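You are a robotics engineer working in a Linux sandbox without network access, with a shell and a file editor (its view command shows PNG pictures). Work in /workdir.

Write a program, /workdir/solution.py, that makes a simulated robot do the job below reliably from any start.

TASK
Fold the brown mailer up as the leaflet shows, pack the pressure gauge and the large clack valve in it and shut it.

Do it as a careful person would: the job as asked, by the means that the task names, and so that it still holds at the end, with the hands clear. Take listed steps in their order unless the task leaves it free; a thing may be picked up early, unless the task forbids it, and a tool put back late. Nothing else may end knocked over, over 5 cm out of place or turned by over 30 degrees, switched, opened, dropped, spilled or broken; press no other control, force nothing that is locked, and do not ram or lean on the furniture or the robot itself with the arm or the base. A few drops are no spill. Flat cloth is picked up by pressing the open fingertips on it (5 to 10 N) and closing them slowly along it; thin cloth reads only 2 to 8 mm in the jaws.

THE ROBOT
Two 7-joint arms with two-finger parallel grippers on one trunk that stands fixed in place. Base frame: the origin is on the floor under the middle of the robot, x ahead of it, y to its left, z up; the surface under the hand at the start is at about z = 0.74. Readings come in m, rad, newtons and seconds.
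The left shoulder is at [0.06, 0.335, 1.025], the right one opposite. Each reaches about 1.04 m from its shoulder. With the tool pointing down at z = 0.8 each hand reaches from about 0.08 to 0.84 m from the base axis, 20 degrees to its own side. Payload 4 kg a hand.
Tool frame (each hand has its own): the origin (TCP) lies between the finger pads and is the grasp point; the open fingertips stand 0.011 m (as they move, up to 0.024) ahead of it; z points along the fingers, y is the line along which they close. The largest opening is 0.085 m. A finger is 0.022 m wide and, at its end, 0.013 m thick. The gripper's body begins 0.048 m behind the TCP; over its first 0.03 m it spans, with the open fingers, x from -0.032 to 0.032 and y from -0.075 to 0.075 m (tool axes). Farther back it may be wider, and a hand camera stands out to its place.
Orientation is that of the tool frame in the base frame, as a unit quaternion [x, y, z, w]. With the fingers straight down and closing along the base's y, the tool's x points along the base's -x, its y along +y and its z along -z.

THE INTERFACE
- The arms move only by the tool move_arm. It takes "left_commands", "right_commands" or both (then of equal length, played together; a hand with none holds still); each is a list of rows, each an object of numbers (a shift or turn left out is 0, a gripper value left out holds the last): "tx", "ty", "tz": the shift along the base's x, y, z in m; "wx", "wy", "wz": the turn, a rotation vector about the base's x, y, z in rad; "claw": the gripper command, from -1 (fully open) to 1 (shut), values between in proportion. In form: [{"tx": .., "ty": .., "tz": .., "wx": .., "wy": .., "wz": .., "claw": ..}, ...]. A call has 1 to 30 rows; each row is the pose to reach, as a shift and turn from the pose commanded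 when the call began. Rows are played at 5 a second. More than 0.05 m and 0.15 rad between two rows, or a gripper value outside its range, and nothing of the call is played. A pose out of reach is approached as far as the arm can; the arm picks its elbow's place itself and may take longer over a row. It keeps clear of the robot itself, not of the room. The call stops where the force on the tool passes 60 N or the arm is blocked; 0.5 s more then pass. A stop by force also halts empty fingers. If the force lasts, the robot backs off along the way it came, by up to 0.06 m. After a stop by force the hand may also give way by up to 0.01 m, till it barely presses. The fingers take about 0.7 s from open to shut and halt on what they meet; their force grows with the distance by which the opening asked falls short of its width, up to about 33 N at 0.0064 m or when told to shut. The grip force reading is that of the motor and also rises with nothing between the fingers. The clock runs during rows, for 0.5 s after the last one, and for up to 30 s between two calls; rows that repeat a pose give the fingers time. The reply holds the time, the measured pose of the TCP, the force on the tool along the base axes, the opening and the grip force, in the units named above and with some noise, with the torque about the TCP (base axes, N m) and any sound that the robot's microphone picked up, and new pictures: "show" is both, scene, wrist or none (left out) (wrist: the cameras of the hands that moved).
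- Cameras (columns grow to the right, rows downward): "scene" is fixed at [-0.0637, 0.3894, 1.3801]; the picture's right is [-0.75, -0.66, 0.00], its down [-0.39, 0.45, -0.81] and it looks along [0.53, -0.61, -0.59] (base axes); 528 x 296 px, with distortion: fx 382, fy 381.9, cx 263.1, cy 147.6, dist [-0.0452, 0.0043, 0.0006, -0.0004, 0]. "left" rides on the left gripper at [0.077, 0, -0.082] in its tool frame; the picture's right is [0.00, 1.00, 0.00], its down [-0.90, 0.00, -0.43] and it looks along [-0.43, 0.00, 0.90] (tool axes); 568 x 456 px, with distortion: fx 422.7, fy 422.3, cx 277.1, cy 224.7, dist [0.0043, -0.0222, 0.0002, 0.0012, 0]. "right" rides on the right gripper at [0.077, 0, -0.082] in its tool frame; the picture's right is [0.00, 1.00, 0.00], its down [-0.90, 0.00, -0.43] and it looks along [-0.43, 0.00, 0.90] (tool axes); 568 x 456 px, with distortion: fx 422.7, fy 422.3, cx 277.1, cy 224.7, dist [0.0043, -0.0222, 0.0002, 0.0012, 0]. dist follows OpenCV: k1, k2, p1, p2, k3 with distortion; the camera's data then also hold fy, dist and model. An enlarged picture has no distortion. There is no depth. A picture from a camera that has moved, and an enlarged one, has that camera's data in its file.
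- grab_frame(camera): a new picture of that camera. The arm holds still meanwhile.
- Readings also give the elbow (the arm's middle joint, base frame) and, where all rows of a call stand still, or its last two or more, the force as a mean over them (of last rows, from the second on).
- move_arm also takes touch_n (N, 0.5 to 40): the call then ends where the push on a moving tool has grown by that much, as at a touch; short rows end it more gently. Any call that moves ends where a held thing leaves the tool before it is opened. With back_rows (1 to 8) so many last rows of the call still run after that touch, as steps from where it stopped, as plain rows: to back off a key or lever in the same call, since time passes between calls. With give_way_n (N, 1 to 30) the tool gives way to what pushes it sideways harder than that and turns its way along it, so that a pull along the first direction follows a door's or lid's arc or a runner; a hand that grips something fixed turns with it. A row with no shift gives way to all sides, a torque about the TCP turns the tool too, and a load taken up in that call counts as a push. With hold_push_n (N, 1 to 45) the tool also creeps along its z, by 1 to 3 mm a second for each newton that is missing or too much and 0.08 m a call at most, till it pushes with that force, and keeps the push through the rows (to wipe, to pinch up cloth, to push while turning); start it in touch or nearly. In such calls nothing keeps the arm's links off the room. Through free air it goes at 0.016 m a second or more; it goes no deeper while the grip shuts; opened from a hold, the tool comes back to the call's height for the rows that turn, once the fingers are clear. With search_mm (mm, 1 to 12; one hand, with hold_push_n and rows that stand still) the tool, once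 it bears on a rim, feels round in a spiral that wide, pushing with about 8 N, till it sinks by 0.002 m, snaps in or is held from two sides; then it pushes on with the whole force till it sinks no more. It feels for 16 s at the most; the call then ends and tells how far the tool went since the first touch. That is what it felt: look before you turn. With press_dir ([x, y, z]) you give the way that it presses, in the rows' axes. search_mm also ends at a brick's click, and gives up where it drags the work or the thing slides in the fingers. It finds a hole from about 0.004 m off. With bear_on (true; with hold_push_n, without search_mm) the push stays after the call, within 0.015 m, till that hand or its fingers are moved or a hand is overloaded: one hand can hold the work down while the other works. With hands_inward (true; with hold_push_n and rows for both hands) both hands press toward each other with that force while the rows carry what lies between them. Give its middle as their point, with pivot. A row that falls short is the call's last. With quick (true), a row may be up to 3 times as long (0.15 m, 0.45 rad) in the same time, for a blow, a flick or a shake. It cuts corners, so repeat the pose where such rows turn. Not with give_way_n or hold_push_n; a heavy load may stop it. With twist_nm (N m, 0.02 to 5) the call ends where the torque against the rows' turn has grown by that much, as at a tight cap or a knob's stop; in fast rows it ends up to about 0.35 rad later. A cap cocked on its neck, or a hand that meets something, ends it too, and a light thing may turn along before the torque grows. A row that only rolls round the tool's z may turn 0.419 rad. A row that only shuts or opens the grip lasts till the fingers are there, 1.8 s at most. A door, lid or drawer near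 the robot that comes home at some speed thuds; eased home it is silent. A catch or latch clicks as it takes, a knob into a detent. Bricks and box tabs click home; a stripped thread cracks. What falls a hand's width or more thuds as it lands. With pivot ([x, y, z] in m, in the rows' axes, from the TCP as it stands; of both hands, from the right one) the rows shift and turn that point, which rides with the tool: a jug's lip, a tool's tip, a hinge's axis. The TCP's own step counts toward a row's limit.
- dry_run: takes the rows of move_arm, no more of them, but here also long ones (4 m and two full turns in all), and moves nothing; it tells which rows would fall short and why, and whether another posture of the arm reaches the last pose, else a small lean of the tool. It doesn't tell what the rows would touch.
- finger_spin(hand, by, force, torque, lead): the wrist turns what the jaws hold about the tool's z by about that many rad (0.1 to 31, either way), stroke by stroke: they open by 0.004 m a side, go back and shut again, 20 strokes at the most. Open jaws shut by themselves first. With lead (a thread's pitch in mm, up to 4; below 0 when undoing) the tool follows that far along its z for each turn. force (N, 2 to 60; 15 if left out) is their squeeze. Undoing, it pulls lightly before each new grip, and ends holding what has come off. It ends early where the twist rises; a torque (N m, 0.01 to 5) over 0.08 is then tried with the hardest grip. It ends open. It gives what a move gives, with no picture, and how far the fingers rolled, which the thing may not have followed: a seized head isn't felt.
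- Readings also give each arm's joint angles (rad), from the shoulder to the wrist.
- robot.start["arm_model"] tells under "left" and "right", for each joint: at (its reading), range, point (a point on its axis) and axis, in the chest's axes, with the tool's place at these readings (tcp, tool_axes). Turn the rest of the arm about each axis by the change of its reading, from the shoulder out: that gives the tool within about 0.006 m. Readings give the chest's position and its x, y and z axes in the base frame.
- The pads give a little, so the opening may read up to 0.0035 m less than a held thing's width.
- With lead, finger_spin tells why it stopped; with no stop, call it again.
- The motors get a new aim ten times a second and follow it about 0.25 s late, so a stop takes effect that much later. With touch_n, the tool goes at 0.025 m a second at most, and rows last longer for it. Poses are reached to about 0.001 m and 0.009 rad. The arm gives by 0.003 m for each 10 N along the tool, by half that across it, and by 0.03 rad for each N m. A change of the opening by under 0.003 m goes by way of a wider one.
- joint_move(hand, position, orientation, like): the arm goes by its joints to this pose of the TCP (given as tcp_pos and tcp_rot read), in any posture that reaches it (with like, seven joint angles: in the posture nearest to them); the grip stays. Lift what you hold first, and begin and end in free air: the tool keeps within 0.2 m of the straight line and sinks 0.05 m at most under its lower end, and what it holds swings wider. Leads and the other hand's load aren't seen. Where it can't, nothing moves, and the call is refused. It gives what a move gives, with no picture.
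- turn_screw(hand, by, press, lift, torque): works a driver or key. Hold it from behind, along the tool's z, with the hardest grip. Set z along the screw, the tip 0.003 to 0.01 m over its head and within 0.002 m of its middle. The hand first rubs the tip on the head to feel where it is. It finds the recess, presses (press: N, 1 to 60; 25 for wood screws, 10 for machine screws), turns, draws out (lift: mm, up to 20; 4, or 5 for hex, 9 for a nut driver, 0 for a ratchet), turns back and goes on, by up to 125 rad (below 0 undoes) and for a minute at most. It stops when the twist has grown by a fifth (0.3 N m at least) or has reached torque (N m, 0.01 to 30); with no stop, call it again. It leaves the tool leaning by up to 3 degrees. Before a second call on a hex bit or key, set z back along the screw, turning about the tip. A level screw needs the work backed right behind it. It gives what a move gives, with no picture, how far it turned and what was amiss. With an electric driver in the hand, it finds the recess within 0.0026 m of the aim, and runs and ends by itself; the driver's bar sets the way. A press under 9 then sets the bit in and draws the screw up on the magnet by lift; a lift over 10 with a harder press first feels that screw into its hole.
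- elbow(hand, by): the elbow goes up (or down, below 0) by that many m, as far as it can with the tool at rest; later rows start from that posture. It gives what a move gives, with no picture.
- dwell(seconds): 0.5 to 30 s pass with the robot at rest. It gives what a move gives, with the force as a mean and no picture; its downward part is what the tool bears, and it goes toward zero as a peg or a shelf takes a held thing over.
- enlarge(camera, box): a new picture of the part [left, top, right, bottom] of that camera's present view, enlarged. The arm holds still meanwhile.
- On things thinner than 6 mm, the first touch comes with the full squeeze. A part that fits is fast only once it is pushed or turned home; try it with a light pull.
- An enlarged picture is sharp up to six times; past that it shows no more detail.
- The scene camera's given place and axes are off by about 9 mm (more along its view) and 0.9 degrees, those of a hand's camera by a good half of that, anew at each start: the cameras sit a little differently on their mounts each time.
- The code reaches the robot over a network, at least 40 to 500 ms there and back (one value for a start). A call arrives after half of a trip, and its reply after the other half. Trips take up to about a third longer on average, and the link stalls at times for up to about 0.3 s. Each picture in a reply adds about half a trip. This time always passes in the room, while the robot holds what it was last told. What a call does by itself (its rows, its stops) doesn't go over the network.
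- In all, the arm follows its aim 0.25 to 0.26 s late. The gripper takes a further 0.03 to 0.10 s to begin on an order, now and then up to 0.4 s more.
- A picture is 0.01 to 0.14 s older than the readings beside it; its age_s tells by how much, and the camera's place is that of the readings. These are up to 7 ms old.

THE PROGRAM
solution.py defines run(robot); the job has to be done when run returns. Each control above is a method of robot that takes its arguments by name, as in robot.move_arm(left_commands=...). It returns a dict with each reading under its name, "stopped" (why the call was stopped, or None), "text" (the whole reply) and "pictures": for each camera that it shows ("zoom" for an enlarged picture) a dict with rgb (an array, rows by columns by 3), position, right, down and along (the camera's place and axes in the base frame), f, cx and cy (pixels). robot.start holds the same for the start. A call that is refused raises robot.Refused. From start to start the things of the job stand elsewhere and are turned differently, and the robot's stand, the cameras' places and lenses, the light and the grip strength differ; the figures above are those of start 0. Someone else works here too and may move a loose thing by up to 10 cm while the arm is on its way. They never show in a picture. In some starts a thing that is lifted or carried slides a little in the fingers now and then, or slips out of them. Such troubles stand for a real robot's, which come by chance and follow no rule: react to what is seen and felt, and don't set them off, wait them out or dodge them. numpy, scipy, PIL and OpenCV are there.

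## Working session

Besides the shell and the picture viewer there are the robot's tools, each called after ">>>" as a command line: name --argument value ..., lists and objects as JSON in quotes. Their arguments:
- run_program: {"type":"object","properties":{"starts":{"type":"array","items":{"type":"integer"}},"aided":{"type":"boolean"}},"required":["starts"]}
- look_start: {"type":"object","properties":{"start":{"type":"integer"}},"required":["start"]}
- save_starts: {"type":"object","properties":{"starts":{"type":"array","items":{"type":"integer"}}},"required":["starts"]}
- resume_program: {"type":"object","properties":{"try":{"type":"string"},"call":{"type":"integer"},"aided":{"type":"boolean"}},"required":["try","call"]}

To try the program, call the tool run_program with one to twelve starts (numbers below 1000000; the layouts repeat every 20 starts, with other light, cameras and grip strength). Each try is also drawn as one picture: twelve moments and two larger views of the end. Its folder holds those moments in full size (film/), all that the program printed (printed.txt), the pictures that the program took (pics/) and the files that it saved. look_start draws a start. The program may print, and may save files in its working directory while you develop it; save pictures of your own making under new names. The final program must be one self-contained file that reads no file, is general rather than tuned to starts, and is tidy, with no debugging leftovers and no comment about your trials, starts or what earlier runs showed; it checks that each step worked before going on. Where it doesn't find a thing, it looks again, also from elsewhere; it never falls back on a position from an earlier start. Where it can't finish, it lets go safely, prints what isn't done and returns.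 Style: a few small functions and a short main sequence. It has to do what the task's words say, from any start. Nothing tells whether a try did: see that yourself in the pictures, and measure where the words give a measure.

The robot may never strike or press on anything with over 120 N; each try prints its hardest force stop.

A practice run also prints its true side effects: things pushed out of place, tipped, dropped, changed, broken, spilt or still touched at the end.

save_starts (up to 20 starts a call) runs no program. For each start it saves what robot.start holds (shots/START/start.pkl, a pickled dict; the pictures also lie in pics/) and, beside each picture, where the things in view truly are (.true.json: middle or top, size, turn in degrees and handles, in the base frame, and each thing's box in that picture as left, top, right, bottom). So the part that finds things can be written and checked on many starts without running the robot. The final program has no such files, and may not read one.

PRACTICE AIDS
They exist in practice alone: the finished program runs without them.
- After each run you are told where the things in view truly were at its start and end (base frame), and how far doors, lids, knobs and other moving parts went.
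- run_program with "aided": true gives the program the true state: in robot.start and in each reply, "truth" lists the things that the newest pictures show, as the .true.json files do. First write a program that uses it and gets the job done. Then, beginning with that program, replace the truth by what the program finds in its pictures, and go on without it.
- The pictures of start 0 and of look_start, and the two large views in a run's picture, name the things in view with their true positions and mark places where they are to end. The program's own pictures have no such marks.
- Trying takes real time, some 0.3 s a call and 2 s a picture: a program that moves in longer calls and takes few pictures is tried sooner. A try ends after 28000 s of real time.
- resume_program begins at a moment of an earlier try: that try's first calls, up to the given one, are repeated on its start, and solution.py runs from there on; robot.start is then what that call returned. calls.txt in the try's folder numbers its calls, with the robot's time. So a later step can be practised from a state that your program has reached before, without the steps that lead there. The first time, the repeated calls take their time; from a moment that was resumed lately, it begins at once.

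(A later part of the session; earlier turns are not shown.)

>>> run_program --starts '[106,86,100,101,103,107,109]' --aided true

```text
start 106: the program ran to its end; ended at 919 s after 364 calls; force stops 0; side effects: none; picture: runs/080_start106/film.png
truly, at the start (base frame, m): brown mailer middle [0.345, -0.204, 0.741], turned -68.0 degrees; pressure gauge middle [0.505, 0.028, 0.748], turned 154.0 degrees; brown mailer inside top [0.349, -0.203, 0.743], turned -68.0 degrees; large clack valve middle [0.445, 0.186, 0.749], turned -87.0 degrees; brown mailer right back ear middle [0.458, -0.269, 0.741], turned to 0.0 degrees (shut 90.0, open 0.0); brown mailer right wall top middle [0.4, -0.341, 0.741], turned to -0.0 degrees (shut 90.0, open 0.0); brown mailer right outer wall middle [0.388, -0.31, 0.741], turned to -0.0 degrees (shut 90.0, open 0.0); whistle bowl middle [0.477, 0.345, 0.799], turned -90.0 degrees; brown mailer right inner wall middle [0.413, -0.372, 0.741], turned to -0.0 degrees (shut 90.0, open 0.0); brown mailer right lid wing middle [0.531, -0.231, 0.741], turned to 0.0 degrees (shut 90.0, open 0.0); brown mailer right front ear middle [0.309, -0.329, 0.741], turned to -0.0 degrees (shut 90.0, open 0.0); brown mailer back wall middle [0.422, -0.174, 0.741], turned to -0.0 degrees (shut 90.0, open 0.0); brown mailer left lid wing middle [0.461, -0.056, 0.741], turned to 0.0 degrees (shut 90.0, open 0.0); brown mailer lid middle [0.496, -0.144, 0.741], turned to -0.0 degrees (shut 90.0, open 0.0); brown mailer front wall middle [0.27, -0.235, 0.741], turned to 0.0 degrees (shut 90.0, open 0.0); brown mailer tuck flap middle [0.567, -0.115, 0.741], turned to -0.0 degrees (shut 90.0, open 0.0)
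truly, at the end (base frame, m): brown mailer middle [0.415, -0.131, 0.741], turned -78.0 degrees; brown mailer left lid wing middle [0.399, -0.061, 0.812], turned to 89.4 degrees (shut 90.0, open 0.0); brown mailer tuck flap middle [0.36, -0.142, 0.863], turned to 25.8 degrees (shut 90.0, open 0.0); brown mailer left wall top middle [0.398, -0.052, 0.803], turned to 83.6 degrees (shut 90.0, open 0.0); brown mailer lid middle [0.426, -0.129, 0.831], turned to 56.3 degrees (shut 90.0, open 0.0); brown mailer left outer wall middle [0.398, -0.049, 0.772], turned to 89.5 degrees (shut 90.0, open 0.0); brown mailer left inner wall middle [0.399, -0.056, 0.774], turned to 95.7 degrees (shut 90.0, open 0.0); brown mailer left front ear middle [0.367, -0.059, 0.773], turned to 89.4 degrees (shut 90.0, open 0.0); brown mailer right outer wall middle [0.432, -0.213, 0.772], turned to 89.5 degrees (shut 90.0, open 0.0); brown mailer back wall middle [0.466, -0.12, 0.772], turned to 89.2 degrees (shut 90.0, open 0.0); brown mailer front wall middle [0.361, -0.142, 0.771], turned to 83.3 degrees (shut 90.0, open 0.0); green t-shirt middle [0.407, -0.609, 0.773]; whistle bowl middle [0.477, 0.345, 0.799], turned -90.0 degrees
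truly, parts that move: brown mailer right back ear turns from 90 (shut) to 0 (open) degrees: 0 at the start, -27.8 to 148.1 on the way, 89.4 at the end; brown mailer right wall top turns from 90 (shut) to 0 (open) degrees: -0 at the start, -0.9 to 95.9 on the way, 89.1 at the end; brown mailer right outer wall turns from 90 (shut) to 0 (open) degrees: -0 at the start, -0 to 90.3 on the way, 89.5 at the end; brown mailer right inner wall turns from 90 (shut) to 0 (open) degrees: -0 at the start, -0 to 100.1 on the way, 90.2 at the end; brown mailer right lid wing turns from 90 (shut) to 0 (open) degrees: 0 at the start, 0 to 154.1 on the way, 89.1 at the end; brown mailer right front ear turns from 90 (shut) to 0 (open) degrees: -0 at the start, -26.5 to 151.4 on the way, 89.4 at the end; brown mailer back wall turns from 90 (shut) to 0 (open) degrees: -0 at the start, -0.1 to 148.3 on the way, 89.2 at the end; brown mailer left lid wing turns from 90 (shut) to 0 (open) degrees: 0 at the start, 0 to 172 on the way, 89.4 at the end
Trouble: shutting the lid. Not done: shut the mailer

start 86: the program ran to its end; ended at 991 s after 355 calls; force stops 0; side effects: none; picture: runs/080_start86/film.png
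truly, at the start (base frame, m): brown mailer middle [0.345, -0.204, 0.741], turned -68.0 degrees; pressure gauge middle [0.505, 0.029, 0.748], turned 154.0 degrees; brown mailer inside top [0.349, -0.203, 0.743], turned -68.0 degrees; large clack valve middle [0.445, 0.187, 0.749], turned -87.0 degrees; brown mailer right inner wall middle [0.413, -0.372, 0.741], turned to -0.0 degrees (shut 90.0, open 0.0); brown mailer right wall top middle [0.401, -0.341, 0.741], turned to -0.0 degrees (shut 90.0, open 0.0); brown mailer right outer wall middle [0.388, -0.31, 0.741], turned to -0.0 degrees (shut 90.0, open 0.0); brown mailer right back ear middle [0.458, -0.269, 0.741], turned to 0.0 degrees (shut 90.0, open 0.0); brown mailer left back ear middle [0.382, -0.079, 0.741], turned to 0.0 degrees (shut 90.0, open 0.0); brown mailer left inner wall middle [0.278, -0.036, 0.741], turned to -0.0 degrees (shut 90.0, open 0.0); brown mailer left lid wing middle [0.461, -0.056, 0.741], turned to 0.0 degrees (shut 90.0, open 0.0); brown mailer left wall top middle [0.29, -0.067, 0.741], turned to -0.0 degrees (shut 90.0, open 0.0); brown mailer right lid wing middle [0.531, -0.231, 0.741], turned to 0.0 degrees (shut 90.0, open 0.0); green t-shirt middle [0.407, -0.609, 0.773]; brown mailer right front ear middle [0.309, -0.329, 0.741], turned to -0.0 degrees (shut 90.0, open 0.0); brown mailer left outer wall middle [0.303, -0.098, 0.741], turned to -0.0 degrees (shut 90.0, open 0.0)
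truly, at the end (base frame, m): brown mailer middle [0.411, -0.127, 0.741], turned -80.0 degrees; brown mailer left lid wing middle [0.397, -0.056, 0.813], turned to 89.7 degrees (shut 90.0, open 0.0); brown mailer tuck flap middle [0.355, -0.137, 0.862], turned to 28.0 degrees (shut 90.0, open 0.0); brown mailer left wall top middle [0.397, -0.048, 0.803], turned to 84.7 degrees (shut 90.0, open 0.0); brown mailer lid middle [0.422, -0.125, 0.831], turned to 55.6 degrees (shut 90.0, open 0.0); brown mailer left outer wall middle [0.397, -0.045, 0.772], turned to 89.5 degrees (shut 90.0, open 0.0); brown mailer left inner wall middle [0.398, -0.052, 0.773], turned to 94.6 degrees (shut 90.0, open 0.0); brown mailer left front ear middle [0.365, -0.054, 0.773], turned to 89.4 degrees (shut 90.0, open 0.0); brown mailer right outer wall middle [0.426, -0.209, 0.772], turned to 89.5 degrees (shut 90.0, open 0.0); brown mailer back wall middle [0.462, -0.118, 0.772], turned to 89.8 degrees (shut 90.0, open 0.0); brown mailer front wall middle [0.357, -0.137, 0.771], turned to 83.3 degrees (shut 90.0, open 0.0); green t-shirt middle [0.407, -0.609, 0.773]; whistle bowl middle [0.477, 0.345, 0.799], turned -90.0 degrees
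truly, parts that move: brown mailer right inner wall turns from 90 (shut) to 0 (open) degrees: -0 at the start, -0 to 108.8 on the way, 91.4 at the end; brown mailer right wall top turns from 90 (shut) to 0 (open) degrees: -0 at the start, -0.9 to 97.8 on the way, 87.9 at the end; brown mailer right outer wall turns from 90 (shut) to 0 (open) degrees: -0 at the start, -0 to 90.4 on the way, 89.5 at the end; brown mailer right back ear turns from 90 (shut) to 0 (open) degrees: 0 at the start, -26.4 to 149.5 on the way, 89.4 at the end; brown mailer left back ear turns from 90 (shut) to 0 (open) degrees: 0 at the start, -26.4 to 156.2 on the way, 89.4 at the end; brown mailer left inner wall turns from 90 (shut) to 0 (open) degrees: -0 at the start, -0 to 109.2 on the way, 94.6 at the end; brown mailer left lid wing turns from 90 (shut) to 0 (open) degrees: 0 at the start, 0 to 172 on the way, 89.7 at the end; brown mailer left wall top turns from 90 (shut) to 0 (open) degrees: -0 at the start, -1.2 to 98 on the way, 84.7 at the end
Trouble: shutting the lid. Not done: shut the mailer

start 100: the program ran to its end; ended at 865 s after 320 calls; force stops 0; side effects: none; picture: runs/080_start100/film.png
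truly, at the start (base frame, m): brown mailer middle [0.368, -0.149, 0.741], turned -93.0 degrees; pressure gauge middle [0.497, 0.061, 0.748], turned 55.0 degrees; brown mailer inside top [0.371, -0.15, 0.743], turned -93.0 degrees; large clack valve middle [0.482, 0.149, 0.749], turned -31.0 degrees; brown mailer right lid wing middle [0.524, -0.253, 0.741], turned to 0.0 degrees (shut 90.0, open 0.0); brown mailer right back ear middle [0.442, -0.256, 0.741], turned to 0.0 degrees (shut 90.0, open 0.0); brown mailer lid middle [0.53, -0.159, 0.741], turned to -0.0 degrees (shut 90.0, open 0.0); brown mailer back wall middle [0.45, -0.154, 0.741], turned to -0.0 degrees (shut 90.0, open 0.0); brown mailer right outer wall middle [0.361, -0.263, 0.741], turned to -0.0 degrees (shut 90.0, open 0.0); brown mailer tuck flap middle [0.606, -0.163, 0.741], turned to -0.0 degrees (shut 90.0, open 0.0); brown mailer right wall top middle [0.359, -0.297, 0.741], turned to -0.0 degrees (shut 90.0, open 0.0); brown mailer right inner wall middle [0.357, -0.33, 0.741], turned to -0.0 degrees (shut 90.0, open 0.0); brown mailer left lid wing middle [0.535, -0.065, 0.741], turned to 0.0 degrees (shut 90.0, open 0.0); brown mailer left back ear middle [0.454, -0.052, 0.741], turned to 0.0 degrees (shut 90.0, open 0.0); brown mailer right front ear middle [0.281, -0.247, 0.741], turned to -0.0 degrees (shut 90.0, open 0.0); brown mailer front wall middle [0.286, -0.145, 0.741], turned to 0.0 degrees (shut 90.0, open 0.0)
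truly, at the end (base frame, m): brown mailer middle [0.387, -0.134, 0.741], turned -91.0 degrees; brown mailer left wall top middle [0.388, -0.053, 0.803], turned to 87.4 degrees (shut 90.0, open 0.0); brown mailer left lid wing middle [0.395, -0.061, 0.779], turned to 89.1 degrees (shut 90.0, open 0.0); brown mailer left outer wall middle [0.388, -0.05, 0.772], turned to 89.5 degrees (shut 90.0, open 0.0); brown mailer left inner wall middle [0.388, -0.057, 0.773], turned to 91.9 degrees (shut 90.0, open 0.0); brown mailer left front ear middle [0.358, -0.053, 0.772], turned to 89.4 degrees (shut 90.0, open 0.0); brown mailer left back ear middle [0.419, -0.054, 0.772], turned to 89.4 degrees (shut 90.0, open 0.0); brown mailer lid middle [0.393, -0.134, 0.801], turned to 95.7 degrees (shut 90.0, open 0.0); brown mailer tuck flap middle [0.341, -0.133, 0.773], turned to 83.1 degrees (shut 90.0, open 0.0); brown mailer front wall middle [0.334, -0.133, 0.772], turned to 86.7 degrees (shut 90.0, open 0.0); brown mailer back wall middle [0.441, -0.134, 0.772], turned to 85.7 degrees (shut 90.0, open 0.0); brown mailer right wall top middle [0.386, -0.214, 0.803], turned to 88.2 degrees (shut 90.0, open 0.0); brown mailer right front ear middle [0.356, -0.213, 0.772], turned to 89.4 degrees (shut 90.0, open 0.0); brown mailer right outer wall middle [0.386, -0.217, 0.772], turned to 89.5 degrees (shut 90.0, open 0.0); brown mailer right lid wing middle [0.393, -0.206, 0.779], turned to 89.1 degrees (shut 90.0, open 0.0); brown mailer right inner wall middle [0.386, -0.21, 0.773], turned to 91.2 degrees (shut 90.0, open 0.0)
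truly, parts that move: brown mailer right lid wing turns from 90 (shut) to 0 (open) degrees: 0 at the start, 0 to 153.4 on the way, 89.1 at the end; brown mailer right back ear turns from 90 (shut) to 0 (open) degrees: 0 at the start, -27 to 149.3 on the way, 89.4 at the end; brown mailer lid turns from 90 (shut) to 0 (open) degrees: -0 at the start, -0.8 to 95.9 on the way, 95.7 at the end; brown mailer back wall turns from 90 (shut) to 0 (open) degrees: -0 at the start, -0 to 147.6 on the way, 85.7 at the end; brown mailer right outer wall turns from 90 (shut) to 0 (open) degrees: -0 at the start, -0.1 to 90.4 on the way, 89.5 at the end; brown mailer tuck flap turns from 90 (shut) to 0 (open) degrees: -0 at the start, -0 to 109.8 on the way, 83.1 at the end; brown mailer right wall top turns from 90 (shut) to 0 (open) degrees: -0 at the start, -1.5 to 97.8 on the way, 88.2 at the end; brown mailer right inner wall turns from 90 (shut) to 0 (open) degrees: -0 at the start, -0 to 99.5 on the way, 91.2 at the end
The mailer is folded, packed and shut.

start 101: the program ran to its end; ended at 749 s after 295 calls; force stops 0; side effects: none; picture: runs/080_start101/film.png
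truly, at the start (base frame, m): brown mailer middle [0.433, -0.122, 0.741], turned -120.0 degrees; pressure gauge middle [0.436, 0.228, 0.748], turned -113.0 degrees; brown mailer inside top [0.436, -0.124, 0.743], turned -120.0 degrees; large clack valve middle [0.585, 0.238, 0.749], turned -48.0 degrees; brown mailer back wall middle [0.503, -0.163, 0.741], turned to -0.0 degrees (shut 90.0, open 0.0); brown mailer right back ear middle [0.45, -0.251, 0.741], turned to 0.0 degrees (shut 90.0, open 0.0); brown mailer right lid wing middle [0.525, -0.285, 0.741], turned to 0.0 degrees (shut 90.0, open 0.0); brown mailer lid middle [0.573, -0.204, 0.741], turned to -0.0 degrees (shut 90.0, open 0.0); brown mailer right outer wall middle [0.375, -0.22, 0.741], turned to -0.0 degrees (shut 90.0, open 0.0); whistle bowl middle [0.527, 0.395, 0.799], turned -90.0 degrees; brown mailer right wall top middle [0.358, -0.249, 0.741], turned to -0.0 degrees (shut 90.0, open 0.0); brown mailer tuck flap middle [0.639, -0.243, 0.741], turned to -0.0 degrees (shut 90.0, open 0.0); brown mailer left inner wall middle [0.524, 0.034, 0.741], turned to -0.0 degrees (shut 90.0, open 0.0); brown mailer left back ear middle [0.554, -0.074, 0.741], turned to 0.0 degrees (shut 90.0, open 0.0); brown mailer left lid wing middle [0.62, -0.123, 0.741], turned to 0.0 degrees (shut 90.0, open 0.0); brown mailer right inner wall middle [0.341, -0.278, 0.741], turned to -0.0 degrees (shut 90.0, open 0.0)
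truly, at the end (base frame, m): brown mailer middle [0.431, -0.131, 0.741], turned -92.0 degrees; brown mailer left wall top middle [0.434, -0.05, 0.803], turned to 84.6 degrees (shut 90.0, open 0.0); brown mailer left lid wing middle [0.44, -0.058, 0.779], turned to 89.1 degrees (shut 90.0, open 0.0); brown mailer left outer wall middle [0.434, -0.047, 0.772], turned to 89.5 degrees (shut 90.0, open 0.0); brown mailer left inner wall middle [0.434, -0.054, 0.773], turned to 94.7 degrees (shut 90.0, open 0.0); brown mailer left front ear middle [0.403, -0.05, 0.772], turned to 89.4 degrees (shut 90.0, open 0.0); brown mailer left back ear middle [0.465, -0.051, 0.772], turned to 89.4 degrees (shut 90.0, open 0.0); brown mailer lid middle [0.437, -0.131, 0.801], turned to 95.2 degrees (shut 90.0, open 0.0); brown mailer tuck flap middle [0.385, -0.129, 0.773], turned to 83.6 degrees (shut 90.0, open 0.0); brown mailer front wall middle [0.378, -0.129, 0.772], turned to 85.8 degrees (shut 90.0, open 0.0); brown mailer back wall middle [0.485, -0.132, 0.772], turned to 86.2 degrees (shut 90.0, open 0.0); brown mailer right wall top middle [0.429, -0.211, 0.803], turned to 88.8 degrees (shut 90.0, open 0.0); brown mailer right front ear middle [0.398, -0.21, 0.772], turned to 89.4 degrees (shut 90.0, open 0.0); brown mailer right outer wall middle [0.429, -0.214, 0.772], turned to 89.5 degrees (shut 90.0, open 0.0); brown mailer right inner wall middle [0.429, -0.207, 0.773], turned to 90.5 degrees (shut 90.0, open 0.0); green t-shirt middle [0.457, -0.559, 0.773]
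truly, parts that move: brown mailer back wall turns from 90 (shut) to 0 (open) degrees: -0 at the start, -0.1 to 147.4 on the way, 86.2 at the end; brown mailer right back ear turns from 90 (shut) to 0 (open) degrees: 0 at the start, -26.2 to 150.6 on the way, 89.4 at the end; brown mailer right lid wing turns from 90 (shut) to 0 (open) degrees: 0 at the start, 0 to 156.8 on the way, 90.8 at the end; brown mailer lid turns from 90 (shut) to 0 (open) degrees: -0 at the start, -0.9 to 95.3 on the way, 95.2 at the end; brown mailer right outer wall turns from 90 (shut) to 0 (open) degrees: -0 at the start, -0.1 to 90.4 on the way, 89.5 at the end; brown mailer right wall top turns from 90 (shut) to 0 (open) degrees: -0 at the start, -1.5 to 96 on the way, 88.8 at the end; brown mailer tuck flap turns from 90 (shut) to 0 (open) degrees: -0 at the start, -0 to 111.3 on the way, 83.6 at the end; brown mailer left inner wall turns from 90 (shut) to 0 (open) degrees: -0 at the start, -0 to 100.4 on the way, 94.7 at the end
The mailer is folded, packed and shut.

start 103: the program ran to its end; ended at 777 s after 308 calls; force stops 0; side effects: none; picture: runs/080_start103/film.png
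truly, at the start (base frame, m): brown mailer middle [0.481, -0.114, 0.741], turned -103.0 degrees; pressure gauge middle [0.705, 0.145, 0.748], turned 177.0 degrees; brown mailer inside top [0.485, -0.115, 0.743], turned -103.0 degrees; large clack valve middle [0.428, 0.094, 0.749], turned -97.0 degrees; whistle disc middle [0.559, 0.293, 0.758], turned -90.0 degrees; whistle bowl middle [0.627, 0.295, 0.799], turned -90.0 degrees; brown mailer right back ear middle [0.537, -0.232, 0.741], turned to 0.0 degrees (shut 90.0, open 0.0); brown mailer right outer wall middle [0.456, -0.225, 0.741], turned to -0.0 degrees (shut 90.0, open 0.0); copper washer middle [0.563, 0.35, 0.759], turned -90.0 degrees; brown mailer back wall middle [0.561, -0.132, 0.741], turned to -0.0 degrees (shut 90.0, open 0.0); brown mailer right wall top middle [0.448, -0.258, 0.741], turned to -0.0 degrees (shut 90.0, open 0.0); brown mailer right inner wall middle [0.441, -0.29, 0.741], turned to -0.0 degrees (shut 90.0, open 0.0); whistle bell middle [0.633, 0.365, 0.773], turned -90.0 degrees; brown mailer right lid wing middle [0.619, -0.242, 0.741], turned to 0.0 degrees (shut 90.0, open 0.0); brown mailer right front ear middle [0.38, -0.196, 0.741], turned to -0.0 degrees (shut 90.0, open 0.0); brown mailer lid middle [0.64, -0.15, 0.741], turned to -0.0 degrees (shut 90.0, open 0.0)
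truly, at the end (base frame, m): brown mailer middle [0.437, -0.127, 0.741], turned -90.0 degrees; brown mailer left wall top middle [0.437, -0.046, 0.802], turned to 92.9 degrees (shut 90.0, open 0.0); brown mailer left lid wing middle [0.443, -0.054, 0.779], turned to 89.1 degrees (shut 90.0, open 0.0); brown mailer left outer wall middle [0.437, -0.043, 0.772], turned to 89.5 degrees (shut 90.0, open 0.0); brown mailer left inner wall middle [0.437, -0.05, 0.773], turned to 86.4 degrees (shut 90.0, open 0.0); brown mailer left front ear middle [0.405, -0.046, 0.773], turned to 89.4 degrees (shut 90.0, open 0.0); brown mailer left back ear middle [0.468, -0.046, 0.772], turned to 89.4 degrees (shut 90.0, open 0.0); brown mailer lid middle [0.443, -0.127, 0.801], turned to 96.0 degrees (shut 90.0, open 0.0); brown mailer tuck flap middle [0.391, -0.127, 0.773], turned to 82.7 degrees (shut 90.0, open 0.0); brown mailer back wall middle [0.491, -0.127, 0.772], turned to 85.6 degrees (shut 90.0, open 0.0); brown mailer front wall middle [0.382, -0.127, 0.772], turned to 84.6 degrees (shut 90.0, open 0.0); brown mailer right wall top middle [0.437, -0.207, 0.803], turned to 85.0 degrees (shut 90.0, open 0.0); brown mailer right front ear middle [0.405, -0.207, 0.773], turned to 89.4 degrees (shut 90.0, open 0.0); brown mailer right outer wall middle [0.437, -0.21, 0.772], turned to 89.5 degrees (shut 90.0, open 0.0); brown mailer right lid wing middle [0.444, -0.199, 0.779], turned to 90.0 degrees (shut 90.0, open 0.0); brown mailer right inner wall middle [0.437, -0.203, 0.773], turned to 94.2 degrees (shut 90.0, open 0.0)
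truly, parts that move: brown mailer right back ear turns from 90 (shut) to 0 (open) degrees: 0 at the start, -26.7 to 152.9 on the way, 89.4 at the end; brown mailer right outer wall turns from 90 (shut) to 0 (open) degrees: -0 at the start, -0.1 to 90.6 on the way, 89.5 at the end; brown mailer back wall turns from 90 (shut) to 0 (open) degrees: -0 at the start, -0 to 147.6 on the way, 85.6 at the end; brown mailer right wall top turns from 90 (shut) to 0 (open) degrees: -0 at the start, -1.6 to 96.9 on the way, 85 at the end; brown mailer right inner wall turns from 90 (shut) to 0 (open) degrees: -0 at the start, -0 to 104.5 on the way, 94.2 at the end; brown mailer right lid wing turns from 90 (shut) to 0 (open) degrees: 0 at the start, 0 to 155.5 on the way, 90 at the end; brown mailer right front ear turns from 90 (shut) to 0 (open) degrees: -0 at the start, -27.9 to 151.6 on the way, 89.4 at the end; brown mailer lid turns from 90 (shut) to 0 (open) degrees: -0 at the start, -0.8 to 96.1 on the way, 96 at the end
The mailer is folded, packed and shut.

start 107: the program ran to its end; ended at 852 s after 308 calls; force stops 0; side effects: none; picture: runs/080_start107/film.png
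truly, at the start (base frame, m): brown mailer middle [0.451, -0.131, 0.741], turned -124.0 degrees; pressure gauge middle [0.351, 0.188, 0.748], turned -100.0 degrees; brown mailer inside top [0.454, -0.133, 0.743], turned -124.0 degrees; large clack valve middle [0.473, 0.128, 0.749], turned -153.0 degrees; whistle bowl middle [0.527, 0.295, 0.799], turned -90.0 degrees; whistle disc middle [0.459, 0.293, 0.758], turned -90.0 degrees; whistle bell middle [0.533, 0.365, 0.773], turned -90.0 degrees; brown mailer right back ear middle [0.461, -0.261, 0.741], turned to 0.0 degrees (shut 90.0, open 0.0); brown mailer back wall middle [0.52, -0.177, 0.741], turned to -0.0 degrees (shut 90.0, open 0.0); copper washer middle [0.463, 0.35, 0.759], turned -90.0 degrees; brown mailer right lid wing middle [0.534, -0.3, 0.741], turned to 0.0 degrees (shut 90.0, open 0.0); brown mailer lid middle [0.586, -0.221, 0.741], turned to -0.0 degrees (shut 90.0, open 0.0); brown mailer right outer wall middle [0.388, -0.226, 0.741], turned to -0.0 degrees (shut 90.0, open 0.0); brown mailer right wall top middle [0.369, -0.254, 0.741], turned to -0.0 degrees (shut 90.0, open 0.0); valve bonnet middle [0.463, 0.415, 0.768], turned -90.0 degrees; brown mailer right inner wall middle [0.351, -0.282, 0.741], turned to -0.0 degrees (shut 90.0, open 0.0)
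truly, at the end (base frame, m): brown mailer middle [0.439, -0.124, 0.741], turned -91.0 degrees; brown mailer left wall top middle [0.44, -0.044, 0.803], turned to 85.4 degrees (shut 90.0, open 0.0); brown mailer left outer wall middle [0.44, -0.041, 0.772], turned to 89.5 degrees (shut 90.0, open 0.0); brown mailer left lid wing middle [0.447, -0.055, 0.779], turned to 95.5 degrees (shut 90.0, open 0.0); brown mailer left inner wall middle [0.44, -0.048, 0.773], turned to 93.9 degrees (shut 90.0, open 0.0); brown mailer left front ear middle [0.409, -0.044, 0.772], turned to 89.4 degrees (shut 90.0, open 0.0); brown mailer left back ear middle [0.472, -0.045, 0.772], turned to 89.4 degrees (shut 90.0, open 0.0); brown mailer lid middle [0.445, -0.125, 0.802], turned to 95.7 degrees (shut 90.0, open 0.0); brown mailer tuck flap middle [0.393, -0.124, 0.774], turned to 82.8 degrees (shut 90.0, open 0.0); brown mailer back wall middle [0.493, -0.125, 0.772], turned to 84.9 degrees (shut 90.0, open 0.0); brown mailer front wall middle [0.385, -0.123, 0.772], turned to 85.4 degrees (shut 90.0, open 0.0); brown mailer right wall top middle [0.437, -0.205, 0.803], turned to 84.9 degrees (shut 90.0, open 0.0); brown mailer right front ear middle [0.406, -0.204, 0.772], turned to 89.4 degrees (shut 90.0, open 0.0); brown mailer right outer wall middle [0.437, -0.208, 0.772], turned to 89.5 degrees (shut 90.0, open 0.0); brown mailer right inner wall middle [0.437, -0.201, 0.773], turned to 94.4 degrees (shut 90.0, open 0.0); whistle disc middle [0.459, 0.293, 0.758], turned -90.0 degrees
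truly, parts that move: brown mailer right back ear turns from 90 (shut) to 0 (open) degrees: 0 at the start, -25.9 to 150.8 on the way, 89.4 at the end; brown mailer back wall turns from 90 (shut) to 0 (open) degrees: -0 at the start, -0 to 147.3 on the way, 84.9 at the end; brown mailer right lid wing turns from 90 (shut) to 0 (open) degrees: 0 at the start, -0.1 to 152.6 on the way, 89 at the end; brown mailer lid turns from 90 (shut) to 0 (open) degrees: -0 at the start, -1.3 to 95.9 on the way, 95.7 at the end; brown mailer right outer wall turns from 90 (shut) to 0 (open) degrees: -0 at the start, -0 to 90.4 on the way, 89.5 at the end; brown mailer right wall top turns from 90 (shut) to 0 (open) degrees: -0 at the start, -1.2 to 97.7 on the way, 84.9 at the end; brown mailer right inner wall turns from 90 (shut) to 0 (open) degrees: -0 at the start, -0 to 109.5 on the way, 94.4 at the end; brown mailer right front ear turns from 90 (shut) to 0 (open) degrees: -0 at the start, -27.2 to 149 on the way, 89.4 at the end
The mailer is folded, packed and shut.

start 109: the program ran to its end; ended at 697 s after 270 calls; force stops 0; side effects: none; picture: runs/080_start109/film.png
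truly, at the start (base frame, m): brown mailer middle [0.44, -0.117, 0.741], turned 144.0 degrees; pressure gauge middle [0.433, 0.112, 0.748], turned -154.0 degrees; brown mailer inside top [0.438, -0.12, 0.743], turned 144.0 degrees; large clack valve middle [0.519, 0.014, 0.749], turned 178.0 degrees; whistle bowl middle [0.577, 0.245, 0.799], turned -90.0 degrees; whistle disc middle [0.509, 0.243, 0.758], turned -90.0 degrees; whistle bell middle [0.583, 0.315, 0.773], turned -90.0 degrees; copper washer middle [0.513, 0.3, 0.759], turned -90.0 degrees; brown mailer left back ear middle [0.475, -0.243, 0.741], turned to 0.0 degrees (shut 90.0, open 0.0); brown mailer left lid wing middle [0.419, -0.304, 0.741], turned to 0.0 degrees (shut 90.0, open 0.0); brown mailer left outer wall middle [0.532, -0.185, 0.741], turned to -0.0 degrees (shut 90.0, open 0.0); brown mailer left wall top middle [0.559, -0.205, 0.741], turned to -0.0 degrees (shut 90.0, open 0.0); brown mailer back wall middle [0.391, -0.183, 0.741], turned to -0.0 degrees (shut 90.0, open 0.0); brown mailer left inner wall middle [0.586, -0.224, 0.741], turned to -0.0 degrees (shut 90.0, open 0.0); brown mailer right front ear middle [0.405, 0.009, 0.741], turned to -0.0 degrees (shut 90.0, open 0.0); brown mailer lid middle [0.344, -0.248, 0.741], turned to -0.0 degrees (shut 90.0, open 0.0)
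truly, at the end (base frame, m): brown mailer middle [0.427, -0.124, 0.741], turned -92.0 degrees; pressure gauge middle [0.744, 0.021, 0.748], turned 83.0 degrees; brown mailer inside top [0.431, -0.125, 0.743], turned -92.0 degrees; large clack valve middle [0.599, 0.143, 0.749], turned -179.0 degrees; brown mailer right lid wing middle [0.483, -0.221, 0.852], turned to 0.1 degrees (shut 90.0, open 0.0); brown mailer tuck flap middle [0.492, -0.127, 0.929], turned to 1.0 degrees (shut 90.0, open 0.0); brown mailer left lid wing middle [0.491, -0.033, 0.852], turned to 0.4 degrees (shut 90.0, open 0.0); brown mailer right wall top middle [0.424, -0.205, 0.803], turned to 88.7 degrees (shut 90.0, open 0.0); brown mailer lid middle [0.487, -0.127, 0.852], turned to 0.7 degrees (shut 90.0, open 0.0); brown mailer right front ear middle [0.393, -0.203, 0.772], turned to 89.4 degrees (shut 90.0, open 0.0); brown mailer right outer wall middle [0.424, -0.208, 0.772], turned to 89.5 degrees (shut 90.0, open 0.0); brown mailer right inner wall middle [0.424, -0.201, 0.773], turned to 90.6 degrees (shut 90.0, open 0.0); brown mailer right back ear middle [0.455, -0.206, 0.772], turned to 89.4 degrees (shut 90.0, open 0.0); whistle bowl middle [0.577, 0.245, 0.799], turned -90.0 degrees; brown mailer left back ear middle [0.462, -0.046, 0.772], turned to 89.4 degrees (shut 90.0, open 0.0); brown mailer front wall middle [0.373, -0.122, 0.772], turned to 85.2 degrees (shut 90.0, open 0.0)
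truly, parts that move: brown mailer left back ear turns from 90 (shut) to 0 (open) degrees: 0 at the start, -27.8 to 147.5 on the way, 89.4 at the end; brown mailer left lid wing turns from 90 (shut) to 0 (open) degrees: 0 at the start, 0 to 0.5 on the way, 0.4 at the end; brown mailer left outer wall turns from 90 (shut) to 0 (open) degrees: -0 at the start, -0.4 to 90.4 on the way, 89.5 at the end; brown mailer left wall top turns from 90 (shut) to 0 (open) degrees: -0 at the start, -1.1 to 95.5 on the way, 82.8 at the end; brown mailer back wall turns from 90 (shut) to 0 (open) degrees: -0 at the start, -0.2 to 148.2 on the way, 85.3 at the end; brown mailer left inner wall turns from 90 (shut) to 0 (open) degrees: -0 at the start, -0 to 99.8 on the way, 96.5 at the end; brown mailer right front ear turns from 90 (shut) to 0 (open) degrees: -0 at the start, -27.9 to 148.7 on the way, 89.4 at the end; brown mailer lid turns from 90 (shut) to 0 (open) degrees: -0 at the start, -0.9 to 9.8 on the way, 0.7 at the end
Trouble: row 1 steps farther than a row can; nothing moved. Not done: pack the pressure gauge, pack the clack valve, fold the lid's flaps, shut the mailer
```

```bash
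cd /workdir; for d in runs/080_*; do echo == $d; cat $d/probe.txt; echo; done; python3 dev/log.py 080_start106 '268-312' 'L T F B' | cut -c1-170; echo; python3 dev/log.py 080_start109 '255-271' 'X' | cut -c1-250
```

```text
== runs/080_start100
open f1,1 B=91 L=8 T=62 F=86 |66 f0,2 L=61 T=61 F=86 |in f1,2 L=75 T=61 F=86 |press f0,5 L=84 T=43 F=86 |attempt 0 False False f0,0 B=91 L=51 T=49 F=86 |attempt 1 True f0,0 B=86 L=96 T=83 F=87 |
== runs/080_start101
open f1,-0 L=10 T=61 F=85 |66 f1,2 L=62 T=60 F=85 |in f-1,3 L=75 T=60 F=85 |press f3,9 L=85 T=31 F=85 |attempt 0 False False f-1,-0 B=91 L=52 T=47 F=85 |attempt 1 True f-1,-0 B=86 L=95 T=84 F=86 |
== runs/080_start103
open f1,-0 L=9 T=60 F=86 |66 f-0,3 L=60 T=60 F=86 |in f0,3 L=74 T=60 F=86 |press f4,10 L=85 T=32 F=86 |attempt 0 False False f0,0 B=91 L=52 T=47 F=86 |attempt 1 True f-0,0 B=86 L=96 T=83 F=85 |
== runs/080_start106
open f1,1 B=91 L=8 T=61 F=85 |66 f-0,4 L=61 T=61 F=85 |in f-1,3 L=75 T=61 F=85 |press f2,11 L=86 T=29 F=85 |attempt 0 False False f-0,-0 B=91 L=52 T=48 F=85 |attempt 1 False f1,0 B=91 L=53 T=40 F=83 |attempt 2 False f0,0 B=90 L=55 T=32 F=83 |attempt 3 False f1,0 B=89 L=56 T=26 F=83 |
== runs/080_start107
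open f1,-1 L=8 T=62 F=86 |66 f-0,3 L=61 T=61 F=86 |in f0,2 L=74 T=61 F=86 |press f2,9 L=85 T=34 F=86 |attempt 0 False False f-0,-0 B=91 L=52 T=48 F=86 |attempt 1 True f0,0 B=85 L=96 T=83 F=85 |
== runs/080_start109

== runs/080_start86
open f2,1 L=8 T=61 F=87 |66 f0,2 L=61 T=60 F=87 |in f-0,2 L=75 T=60 F=87 |press f3,10 L=86 T=33 F=87 |attempt 0 False False f1,-0 B=91 L=52 T=48 F=87 |attempt 1 False f-0,-1 B=91 L=53 T=37 F=83 |attempt 2 False f-1,0 B=91 L=54 T=37 F=83 |attempt 3 False f1,0 B=90 L=56 T=28 F=83 |
268 t654 fold_flaps:1034 L -172,-41,198.4 g0.0 f0,-1,0 e-3,-1,-2 | T=55 L=0 F=85 box2,5,0.4
269 t655 look:482 L -173,-42,205.8 g0.0 f0,0,-1 e-3,-2,-1 R 192,30,246.6 g0.0 f0,0,0 e2,1,2 | T=55 L=0 F=85 box2,5,0.4
270 t656 look:483 L -173,-38,219.2 g85.4 f0,0,1 e-2,0,-1 R 169,-44,218.4 g85.3 f0,0,1 e0,-2,-2 | T=55 box2,5,0.4
271 t657 look:484 L -173,-38,219.2 g85.4 f0,1,0 e-2,0,-1 R 169,-44,218.6 g85.3 f1,0,0 e0,-2,-2 | T=55 box2,5,0.4 FIT 0.99 err -0.3,0.5,0.0 FIT 0.99 err -0.3,0.5,0.0 FIT 0
272 t665 shut:1112/shut_lid:1190/hold:204 L -130,-10,181.7 g30.2 f-1,1,0 | T=55 L=0
273 t670 hold:204 L -86,-14,70.2 g30.2 f0,0,0 | F=85 L=0 B=86 T=55
274 t671 hold:205 L -84,-14,64.2 g30.2 f-1,0,1 e2,1,10 | F=85 L=0 B=86 T=55 STOP touch
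275 t673 hold:207 L -83,-14,63.8 g30.8 f-2,-3,18 | F=85 L=0 B=86 T=55
276 t675 shut_lid:1191 R 161,1,250.7 g85.3 f-1,0,0 | F=85 L=0 B=86 T=55
277 t677 start_lid:1048 R 31,79,213.2 g54.3 f1,0,2 | T=55 F=85 L=0 B=86
278 t680 start_lid:1049 R 31,58,150.9 g54.7 f-3,0,5 e-1,1,2 | T=109 L=5 F=85 B=86
279 t683 start_lid:1050 R 31,18,138.9 g41.9 f0,0,3 | T=111 L=13 F=85 B=90
280 t684 shut_lid:1194 R 32,-3,139.0 g85.0 f0,1,1 | T=61 L=8 F=85 B=91
281 t690 shut_lid:1196 R 32,-43,76.2 g85.0 f0,0,4 e0,-1,2 | T=61 L=61 F=85
282 t692 shut_lid:1198 R 32,-54,71.9 g85.0 f0,-1,3 | T=61 F=85 L=75
283 t694 shut_lid:1200 R 31,-57,66.2 g85.4 f3,2,11 e-1,3,5 | T=33 F=85 L=85
284 t700 dwell:200 L -83,-13,63.6 g30.4 f-1,-2,18 R 31,-57,65.7 g85.4 f1,2,11 | T=29 F=85 L=86
285 t702 shut_lid:1203 R 31,-61,72.9 g85.2 f0,0,1 | T=48 F=85 L=81
286 t706 shut_lid:1204 R 199,-61,251.3 g85.2 f0,-1,0 | L=52 T=48 F=85 B=91
287 t707 release:212 L -86,-13,98.0 g29.9 f0,0,-1 e-2,0,-10 | L=52 T=48 F=85 B=91
288 t708 release:214 L -113,-12,138.3 g29.9 f0,-1,1 e3,1,0 | T=48 L=52 F=85 B=91
289 t712 shut_lid:1206 L -148,2,172.0 g85.3 f0,-1,1 e2,2,2 | T=48 L=52 B=91 F=85
290 t713 shut_lid:1207 L -148,2,172.0 g85.3 f0,1,-1 e2,2,2 | T=48 L=52 B=91 F=85
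291 t714 look:482 L -148,1,221.7 g85.3 f1,0,0 e2,1,2 R 199,-61,251.0 g85.2 f0,2,-1 | T=48 L=52 B=91 F=85
292 t721 look:483 L -163,-22,221.2 g85.3 f0,0,0 R 171,-43,220.6 g85.2 f0,1,0 e3,0,0 | T=48 L=52
293 t725 look:483 L -171,-36,220.9 g85.3 f0,0,-1 R 171,-43,220.6 g85.2 f1,-1,-1 e3,0,0 | T=48 L=52
294 t726 look:484 L -170,-36,220.8 g85.3 f1,-1,0 R 171,-43,220.6 g85.2 f-1,0,0 e3,0,0 | T=48 L=52 FIT 0.50 err -0.4,11.7,0.1 FIT 0.93 err -0.4,-0.0,-0.2 FIT 0.50 err -0.4
295 t734 hold:204 L -128,-8,181.5 g29.6 f-1,-2,0 | T=48 L=52
296 t738 hold:204 L -86,-13,70.3 g29.6 f-1,0,0 e0,2,-1 | L=52 T=48 F=85 B=91
297 t739 hold:205 L -86,-13,63.1 g29.6 f-1,1,1 e0,2,9 | L=52 T=48 F=85 B=91 STOP touch
298 t741 hold:207 L -85,-13,63.1 g30.3 f-3,-2,19 | L=52 T=48 F=85 B=91
299 t744 shut_lid:1075 R 160,1,250.4 g85.2 f0,-1,0 | L=52 T=48 F=85 B=91
300 t746 catch_tuck:1064 R 30,-10,173.9 g62.1 f1,0,0 e-2,-2,-1 | T=48 L=52 F=85 B=91
301 t750 catch_tuck:1065 R 34,-6,100.7 g62.5 f2,-2,1 e2,-2,0 | T=92 L=66 F=86 box1,4,2.2
302 t752 catch_tuck:1066 R 32,-16,97.6 g42.4 f1,-2,1 e0,-2,0 | T=91 L=66 F=86 box1,4,2.2
303 t754 shut_lid:1080 R 32,-23,91.3 g45.6 f4,-4,26 e0,-1,9 | T=86 L=68 F=86 box1,4,2.0
304 t755 shut_lid:1082 R 31,-29,80.4 g42.3 f-1,-1,1 e-1,0,6 | T=64 L=79 F=83 box1,4,2.0 STOP row 5 (right hand): the held thing left the tool; the commanded 
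305 t757 shut_lid:1082 R 33,-31,75.5 g42.3 f0,1,2 | T=54 L=84 F=83 box1,4,2.0
306 t759 shut_lid:1084 R 33,-54,76.6 g85.4 f0,0,2 | T=53 F=83 L=79 box1,4,2.0
307 t760 shut_lid:1086 R 33,-57,65.7 g85.4 f2,5,10 e1,4,5 | T=25 F=83 L=86 box1,4,2.0
308 t767 dwell:200 L -84,-11,62.4 g30.3 f-2,0,17 R 33,-57,65.2 g85.0 f2,4,9 | T=20 F=83 L=86 box1,4,2.2
309 t769 shut_lid:1089 R 33,-61,71.8 g85.0 f-1,-1,2 | T=40 F=83 L=82 box1,4,2.1
310 t772 shut_lid:1090 R 202,-59,249.7 g85.0 f0,1,0 e2,2,0 | L=53 T=40 F=83 B=91 box1,4,2.1
311 t774 release:212 L -87,-11,95.5 g29.7 f0,0,-1 e-2,0,-12 | L=53 T=40 F=83 B=91 box1,4,2.1

255 t670 pack:964/carry:577/pick:566 L -232,236,8.1 g63.6 f0,0,0 |
256 t671 look:482 L -233,236,104.4 g63.6 f1,0,0 |
257 t677 look:483 L -232,217,109.4 g85.3 f0,0,0 |
258 t678 look:484 L -232,217,109.5 g85.3 f0,1,1 | FIND press 0.68 off 3,-22
259 t680 look:482 L -231,216,110.9 g85.3 f-1,0,0 |
260 t681 look:483 L -186,222,110.0 g85.3 f0,1,0 |
261 t682 look:484 L -186,222,110.5 g85.3 f0,1,0 | FIND press 0.77 off 4,2
262 t688 pick:561 L -168,284,111.9 g64.3 f-1,1,0 e-7,-23,-3 | TEXT left hand OOR: row 23 (row 23: joint 4 at its end (1 is at the shoulder); short by 0.004 m and 0.052 rad)
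263 t690 let_go:1121 R 170,-35,219.8 g84.7 f0,0,0 |
264 t691 let_go:1122 R 169,-35,273.4 g85.5 f0,0,-1 |
265 t693 let_go:1121 L -168,284,114.3 g74.4 f0,0,1 |
266 t694 let_go:1122 L -170,281,133.2 g74.4 f0,0,0 e-1,-2,-137 | TEXT left hand OOR: row 2 (row 2: joint 4 at its end (1 is at the shoulder); short by 0.02 m and 0.0 rad)
267 t695 let_go:1122 L -170,281,142.9 g74.4 f0,1,0 e-1,-3,-127 | TEXT left hand OOR: row 1 (row 1: joint 4 at its end (1 is at the shoulder); short by 0.03 m and 0.0 rad)
268 t697 let_go:1122 L -170,280,154.5 g74.4 f0,0,0 e-2,-4,-116 | TEXT left hand OOR: row 1 (row 1: joint 4 at its end (1 is at the shoulder); short by 0.037 m and 0.017 rad)
```

```bash
cd /workdir; cat src/c_place.py
```

```text
# ---------------------------------------------------------------- finding the mailer and the things

MIDDLE = vec(0, 45, 0)


def wrist_offset(hand, p):
    """From the shoulder to the wrist of an upright hand with its fingertips at p."""
    return p + 334 * UP - SHOULDER[hand]


def least_spin(hand, places):
    """How far the hand must be spun, its own way round, to keep the wrist off its limit at these places."""
    return 20 + max(-SIDE[hand] * np.degrees(np.arctan2(*wrist_offset(hand, p)[1::-1])) for p in places)


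class Job(Arms):
    """The arms, with their cameras and what these have seen of the table and the things on it."""

    def __init__(self, robot):
        super().__init__(robot)
        self.cameras, self.things = {h: Camera() for h in HANDS}, {}
        self.bare = self.edge = self.goal = None

    def upright(self, p, spin=0.):
        """The pose in the box frame of a hand that points down at p of the base frame."""
        return self.local(p), self.axes.inv() * turn(z=spin) * DOWN

    def look(self, places, spin=0.):
        """Brings open hands up, across and down to these places of the base frame and returns what they see."""
        rise, poses = {}, {}
        for hand, p in places.items():
            wrist, here = wrist_offset(hand, p), self.where(hand, tip(85), aimed=True)
            p = p - wrist * LEVEL * max(0, 1 - np.sqrt(680 ** 2 - wrist[2] ** 2) / norm(wrist * LEVEL))
            there, R = self.upright(p, -SIDE[hand] * max(spin, least_spin(hand, [p]) - 8))
            top = max(here[2], there[2]) * UP
            rise[hand], poses[hand] = [(here * LEVEL + top, self.turned(hand))], [(there * LEVEL + top, R), (there, R)]
        self.paths(rise, tip(85))
        self.paths(poses, tip(85), gap=85)
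        self.paths({h: poses[h][-1:] for h in poses}, tip(85), show='wrist')
        self.settle(*poses)
        return [View(self.reply['pictures'][h], self.cameras[h]) for h in poses]

    def look_at_mailer(self, ahead, height, hands=HANDS, spin=0.):
        return self.look({h: placed(self.box, MIDDLE) + [ahead, -170 * SIDE[h], height] for h in hands}, spin)


def find_blank(job):
    """Looks over the whole table for the flat blank."""
    views = []
    for x in (300, 520):
        views += job.look({h: vec(x, -70 - 200 * SIDE[h], 340) for h in HANDS})
    job.box = search(views)
    return views


def survey(job):
    """Finds the blank, calibrates the cameras on it, finds the things and the bare table, and picks the work place."""
    for _ in range(3):
        wide = find_blank(job)
        views = (job.look_at_mailer(-60, 280) + job.look_at_mailer(40, 280, spin=180)
                 + job.look_at_mailer(0, 200, spin=250))
        job.box, share = fit(wide + views, job.box, cameras=job.cameras.values())
        if share > 0.3:
            break
    check(share > 0.3, 'finding the flat mailer')
    ring, plans = abs(distance_from(cover(job.box)) - 26) < 14, [(view.camera, view.plan()) for view in wide + views]
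    for camera in job.cameras.values():
        camera.wood = np.nanmedian([plan[ring] for owner, plan in plans if owner is camera], (0, 1))
    bare = np.any([(abs(plan - camera.wood) < [0.07, 0.2, 1]).all(2) for camera, plan in plans], 0)
    locate(job, FLAT)
    for name in THINGS:
        score, job.things[name], _ = max((view.find(name) for view in wide[::2]), key=lambda found: found[0])
        if score < LIKENESS:
            sight(job, name)
    job.bare, job.edge, job.goal = work_place(cv2.medianBlur(np.uint8(bare), 5) > cover(job.box), job.box)


def locate(job, angles, hands=HANDS):
    """Measures where the mailer is, folded to these angles; searches more widely if it isn't where it was."""
    near = [vec(x, 0, 0) for x in (0, -14, 14)]
    far = [vec(x, y, 0) for x in range(-100, 101, 25) for y in range(-100, 101, 40)]
    for attempt in range(4):
        views = job.look_at_mailer(-85, 320 if attempt % 2 else 220, hands)
        pose, share = max((fit(views, job.box + shift, angles) for shift in (far if attempt % 2 else near)),
                          key=lambda found: found[1])
        if share > (0.6 if 'front' in angles else 0.25) * (1 - attempt / 10):
            moved, job.box = norm(pose - job.box), pose
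            if moved < 25:
                return views
        elif angles is FLAT and hands is HANDS and attempt % 2:
            find_blank(job)
    raise NotDone('finding the mailer again')


def sight(job, name):
    """Finds a thing's place and yaw from close above, searching the table if it isn't where it was."""
    lookouts = [job.things[name] + 260 * UP] + [vec(x, y, 300) for x, y in ((300, 200), (520, 200), (520, 0), (300, 0))]
    place = job.things[name] + 110 * UP
    for _ in range(12):
        score, p, yaw = job.look({'left': place - [20, 0, 0]})[0].find(name)
        if score > LIKENESS and norm(p + 110 * UP - place) < 45:
            job.things[name] = p
            return p, yaw
        if score < LIKENESS and not lookouts:
            break
        place = p + 110 * UP if score > LIKENESS else lookouts.pop(0)
    raise NotDone('finding the ' + name)


# ---------------------------------------------------------------- carrying the things

def pick(job, p, yaw, width):
    """Grips a thing across its width with the left hand and lifts it a little; False if the jaws miss it."""
    least = least_spin('left', [p])
    (p, R), P = job.upright(p, (yaw - 90 - least) % 180 + least), tip(width)
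    job.path('left', [(p + 110 * UP, R), (p + 28 * UP, R)], P, gap=width + 26)
    if job.go('left', p + 4 * UP, R, P, touch_n=5):
        job.shift('left', 0, gap=0, rest=3)
        if abs(job.gap('left') - width) < 3:
            return job.go('left', p + 28 * UP, R, P, may_stop=True)
    job.shift('left', 0, gap=width + 26, rest=2)
    return False


def carry(job, name, way, height, is_there):
    """Picks a thing up, takes it along way(its place) and sets it down at the end; again if it slips out."""
    width = THINGS[name][0]
    for _ in range(6):
        p, yaw = sight(job, name)
        if is_there(p):
            return
        if not pick(job, p, yaw, width):
            continue
        job.path('left', way(job.where('left', tip(width))), tip(width), pace=25, may_stop=True)
        if job.gap('left') > width - 5:
            job.shift('left', (height - job.where('left', tip(width))[2]) * UP, touch_n=4)
        job.things[name], held = placed(job.box, job.where('left', tip(width))) * LEVEL, job.gap('left') > width - 5
        job.shift('left', 0, gap=width + 8, rest=2)
        job.shift('left', 85 * UP)
        if held and is_there(job.things[name]):
            return
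    raise NotDone('carrying the ' + name)


def room_left(goal, way):
    """How far each cell of the plan lies from the blank on its way and from the hands at work on it."""
    busy = cover(*way)
    cv2.fillConvexPoly(busy, cells(placed(goal, [(0, -60, 0), (-250, -60, 0), (-250, 60, 0), (0, 60, 0)])), 1)
    cv2.circle(busy, cells(placed(goal, [-124, 60, 0])), 70 // CELL, 1, -1)
    return distance_from(busy)


def park(job, name, room):
    """Puts a thing on the nearest free spot of the table."""
    cost = norm(PLAN - job.things[name], axis=2) + 3 * np.maximum(PLAN[..., 0] - 600, 0)
    free = (room > 65) & (distance_from(~job.bare) > 38) & (PLAN[..., 1] > 0) & (PLAN[..., 0] < 700)
    for other in THINGS.keys() - {name}:
        free &= norm(PLAN - job.things[other], axis=2) > 85
    check(free.any(), 'finding room for the ' + name)
    spot = PLAN[free][cost[free].argmin()]
    end = job.upright(spot + 28 * UP, max(0, least_spin('left', [spot])))
    carry(job, name, lambda start: [end], 4, lambda p: norm(p - spot) < 8)


# ---------------------------------------------------------------- setting the blank out

def work_place(bare, blank):
    """The table's bare part and near edge, and a pose for the blank: square, in easy reach, clear of the leaflet."""
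    x, y = PLAN[0, :, 0], PLAN[:, 0, 1]
    edge, table = x[np.argmax(bare.sum(0) > 30)], bare | (distance_from(cover(blank)) < 10)
    left_end = max(y[table[:, abs(x - edge - 40) < 30].mean(1) > 0.5], default=y[-1])
    leaflet = min(x[(table[abs(y + 120) < 80].mean(0) < 0.6) & (x > edge + 300)], default=x[-1])
    return bare & (y <= left_end)[:, None], edge, vec(min(max(420, edge + 70), leaflet - 300), -120, -90)


def route(start, goal):
    """Poses that shift the blank's middle to its goal and then turn the blank about it."""
    a, b, sweep = placed(start, MIDDLE), placed(goal, MIDDLE), (goal[2] - start[2] + 180) % 360 - 180
    steps = [(p, start[2]) for p in np.linspace(a, b, int(norm(b - a) / 15) + 2)]
    steps += [(b, start[2] + yaw) for yaw in np.linspace(0, sweep, int(abs(sweep) / 5) + 2)]
    return [vec(*(p - turn(z=yaw).apply(MIDDLE))[:2], yaw) for p, yaw in steps]


def ease(way, corner, edge):
    """How many poses of the way the hands manage in this corner and the opposite one, and with what margin."""
    margins = []
    for pose in way:
        left, right = placed(pose, [corner, -corner])
        reaches = vec(norm(wrist_offset('left', left)), norm(wrist_offset('right', right)))
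        margin = min(*700 - reaches, *reaches - 240, left[1] - right[1], left[0] - edge, right[0] - edge)
        if margin < 0 or abs(pose[2] - way[0][2]) > 100:
            break
        margins.append(margin)
    return len(margins), min(margins, default=0)


def slide(job, way):
    """Slides the blank along its way, as far as two shut hands in opposite corners of its outline can take it."""
    corner = max((vec(139 * a, 68 * b, 0) for a in (-1, 1) for b in (-1, 1)), key=lambda c: ease(way, c, job.edge))
    way = way[:ease(way, corner, job.edge)[0]]
    check(len(way) > 1, 'reaching the flat mailer')
    above, along, sweep = {}, {}, way[-1][2] - way[0][2]
    for hand, pin in (('left', corner), ('right', -corner)):
        s, out = SIDE[hand], np.sign(pin)
        least = least_spin(hand, [placed(pose, pin) for pose in way]) + max(0, s * sweep)
        spin = -s * ((-s * (way[0][2] + 90) - least) % 180 + least) - way[0][2]
        places = [(way[0], pin + 5 * out + z * UP) for z in (8, 4, 2, 0)]
        places += [(pose, pin) for pose in way] + [(way[-1], pin - 3 * out)]
        along[hand] = [job.upright(placed(pose, p - 1.2 * UP), spin + pose[2]) for pose, p in places]
        above[hand] = [(pin + 5 * out + z * UP, along[hand][0][1]) for z in (200, 60, 12, 12)]
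    job.paths({h: above[h][:1] for h in HANDS}, gap=0, may_stop=True)
    job.paths({h: above[h][1:] for h in HANDS}, may_stop=True)
    job.settle(*HANDS)
    job.paths(along, may_stop=True)
    job.box = way[-1]


def at_work_place(job, slack=1):
    return (norm(job.box[:2] - job.goal[:2]) < 7 * slack
            and abs((job.box[2] - job.goal[2] + 180) % 360 - 180) < 3 * slack)


def set_out(job):
    """Brings the blank to the work place, after moving the things out of its way."""
    for _ in range(10):
        way = route(job.box, job.goal)
        room = room_left(job.goal, way)
        crowded = [name for name, p in job.things.items() if room[tuple(cells(p)[::-1])] < 55]
        if crowded:
            job.look({'right': vec(420, -380, 300)})
            park(job, crowded[0], room)
        elif at_work_place(job):
            return
        else:
            slide(job, way)
        locate(job, FLAT)
    raise NotDone('laying the flat mailer square')
```

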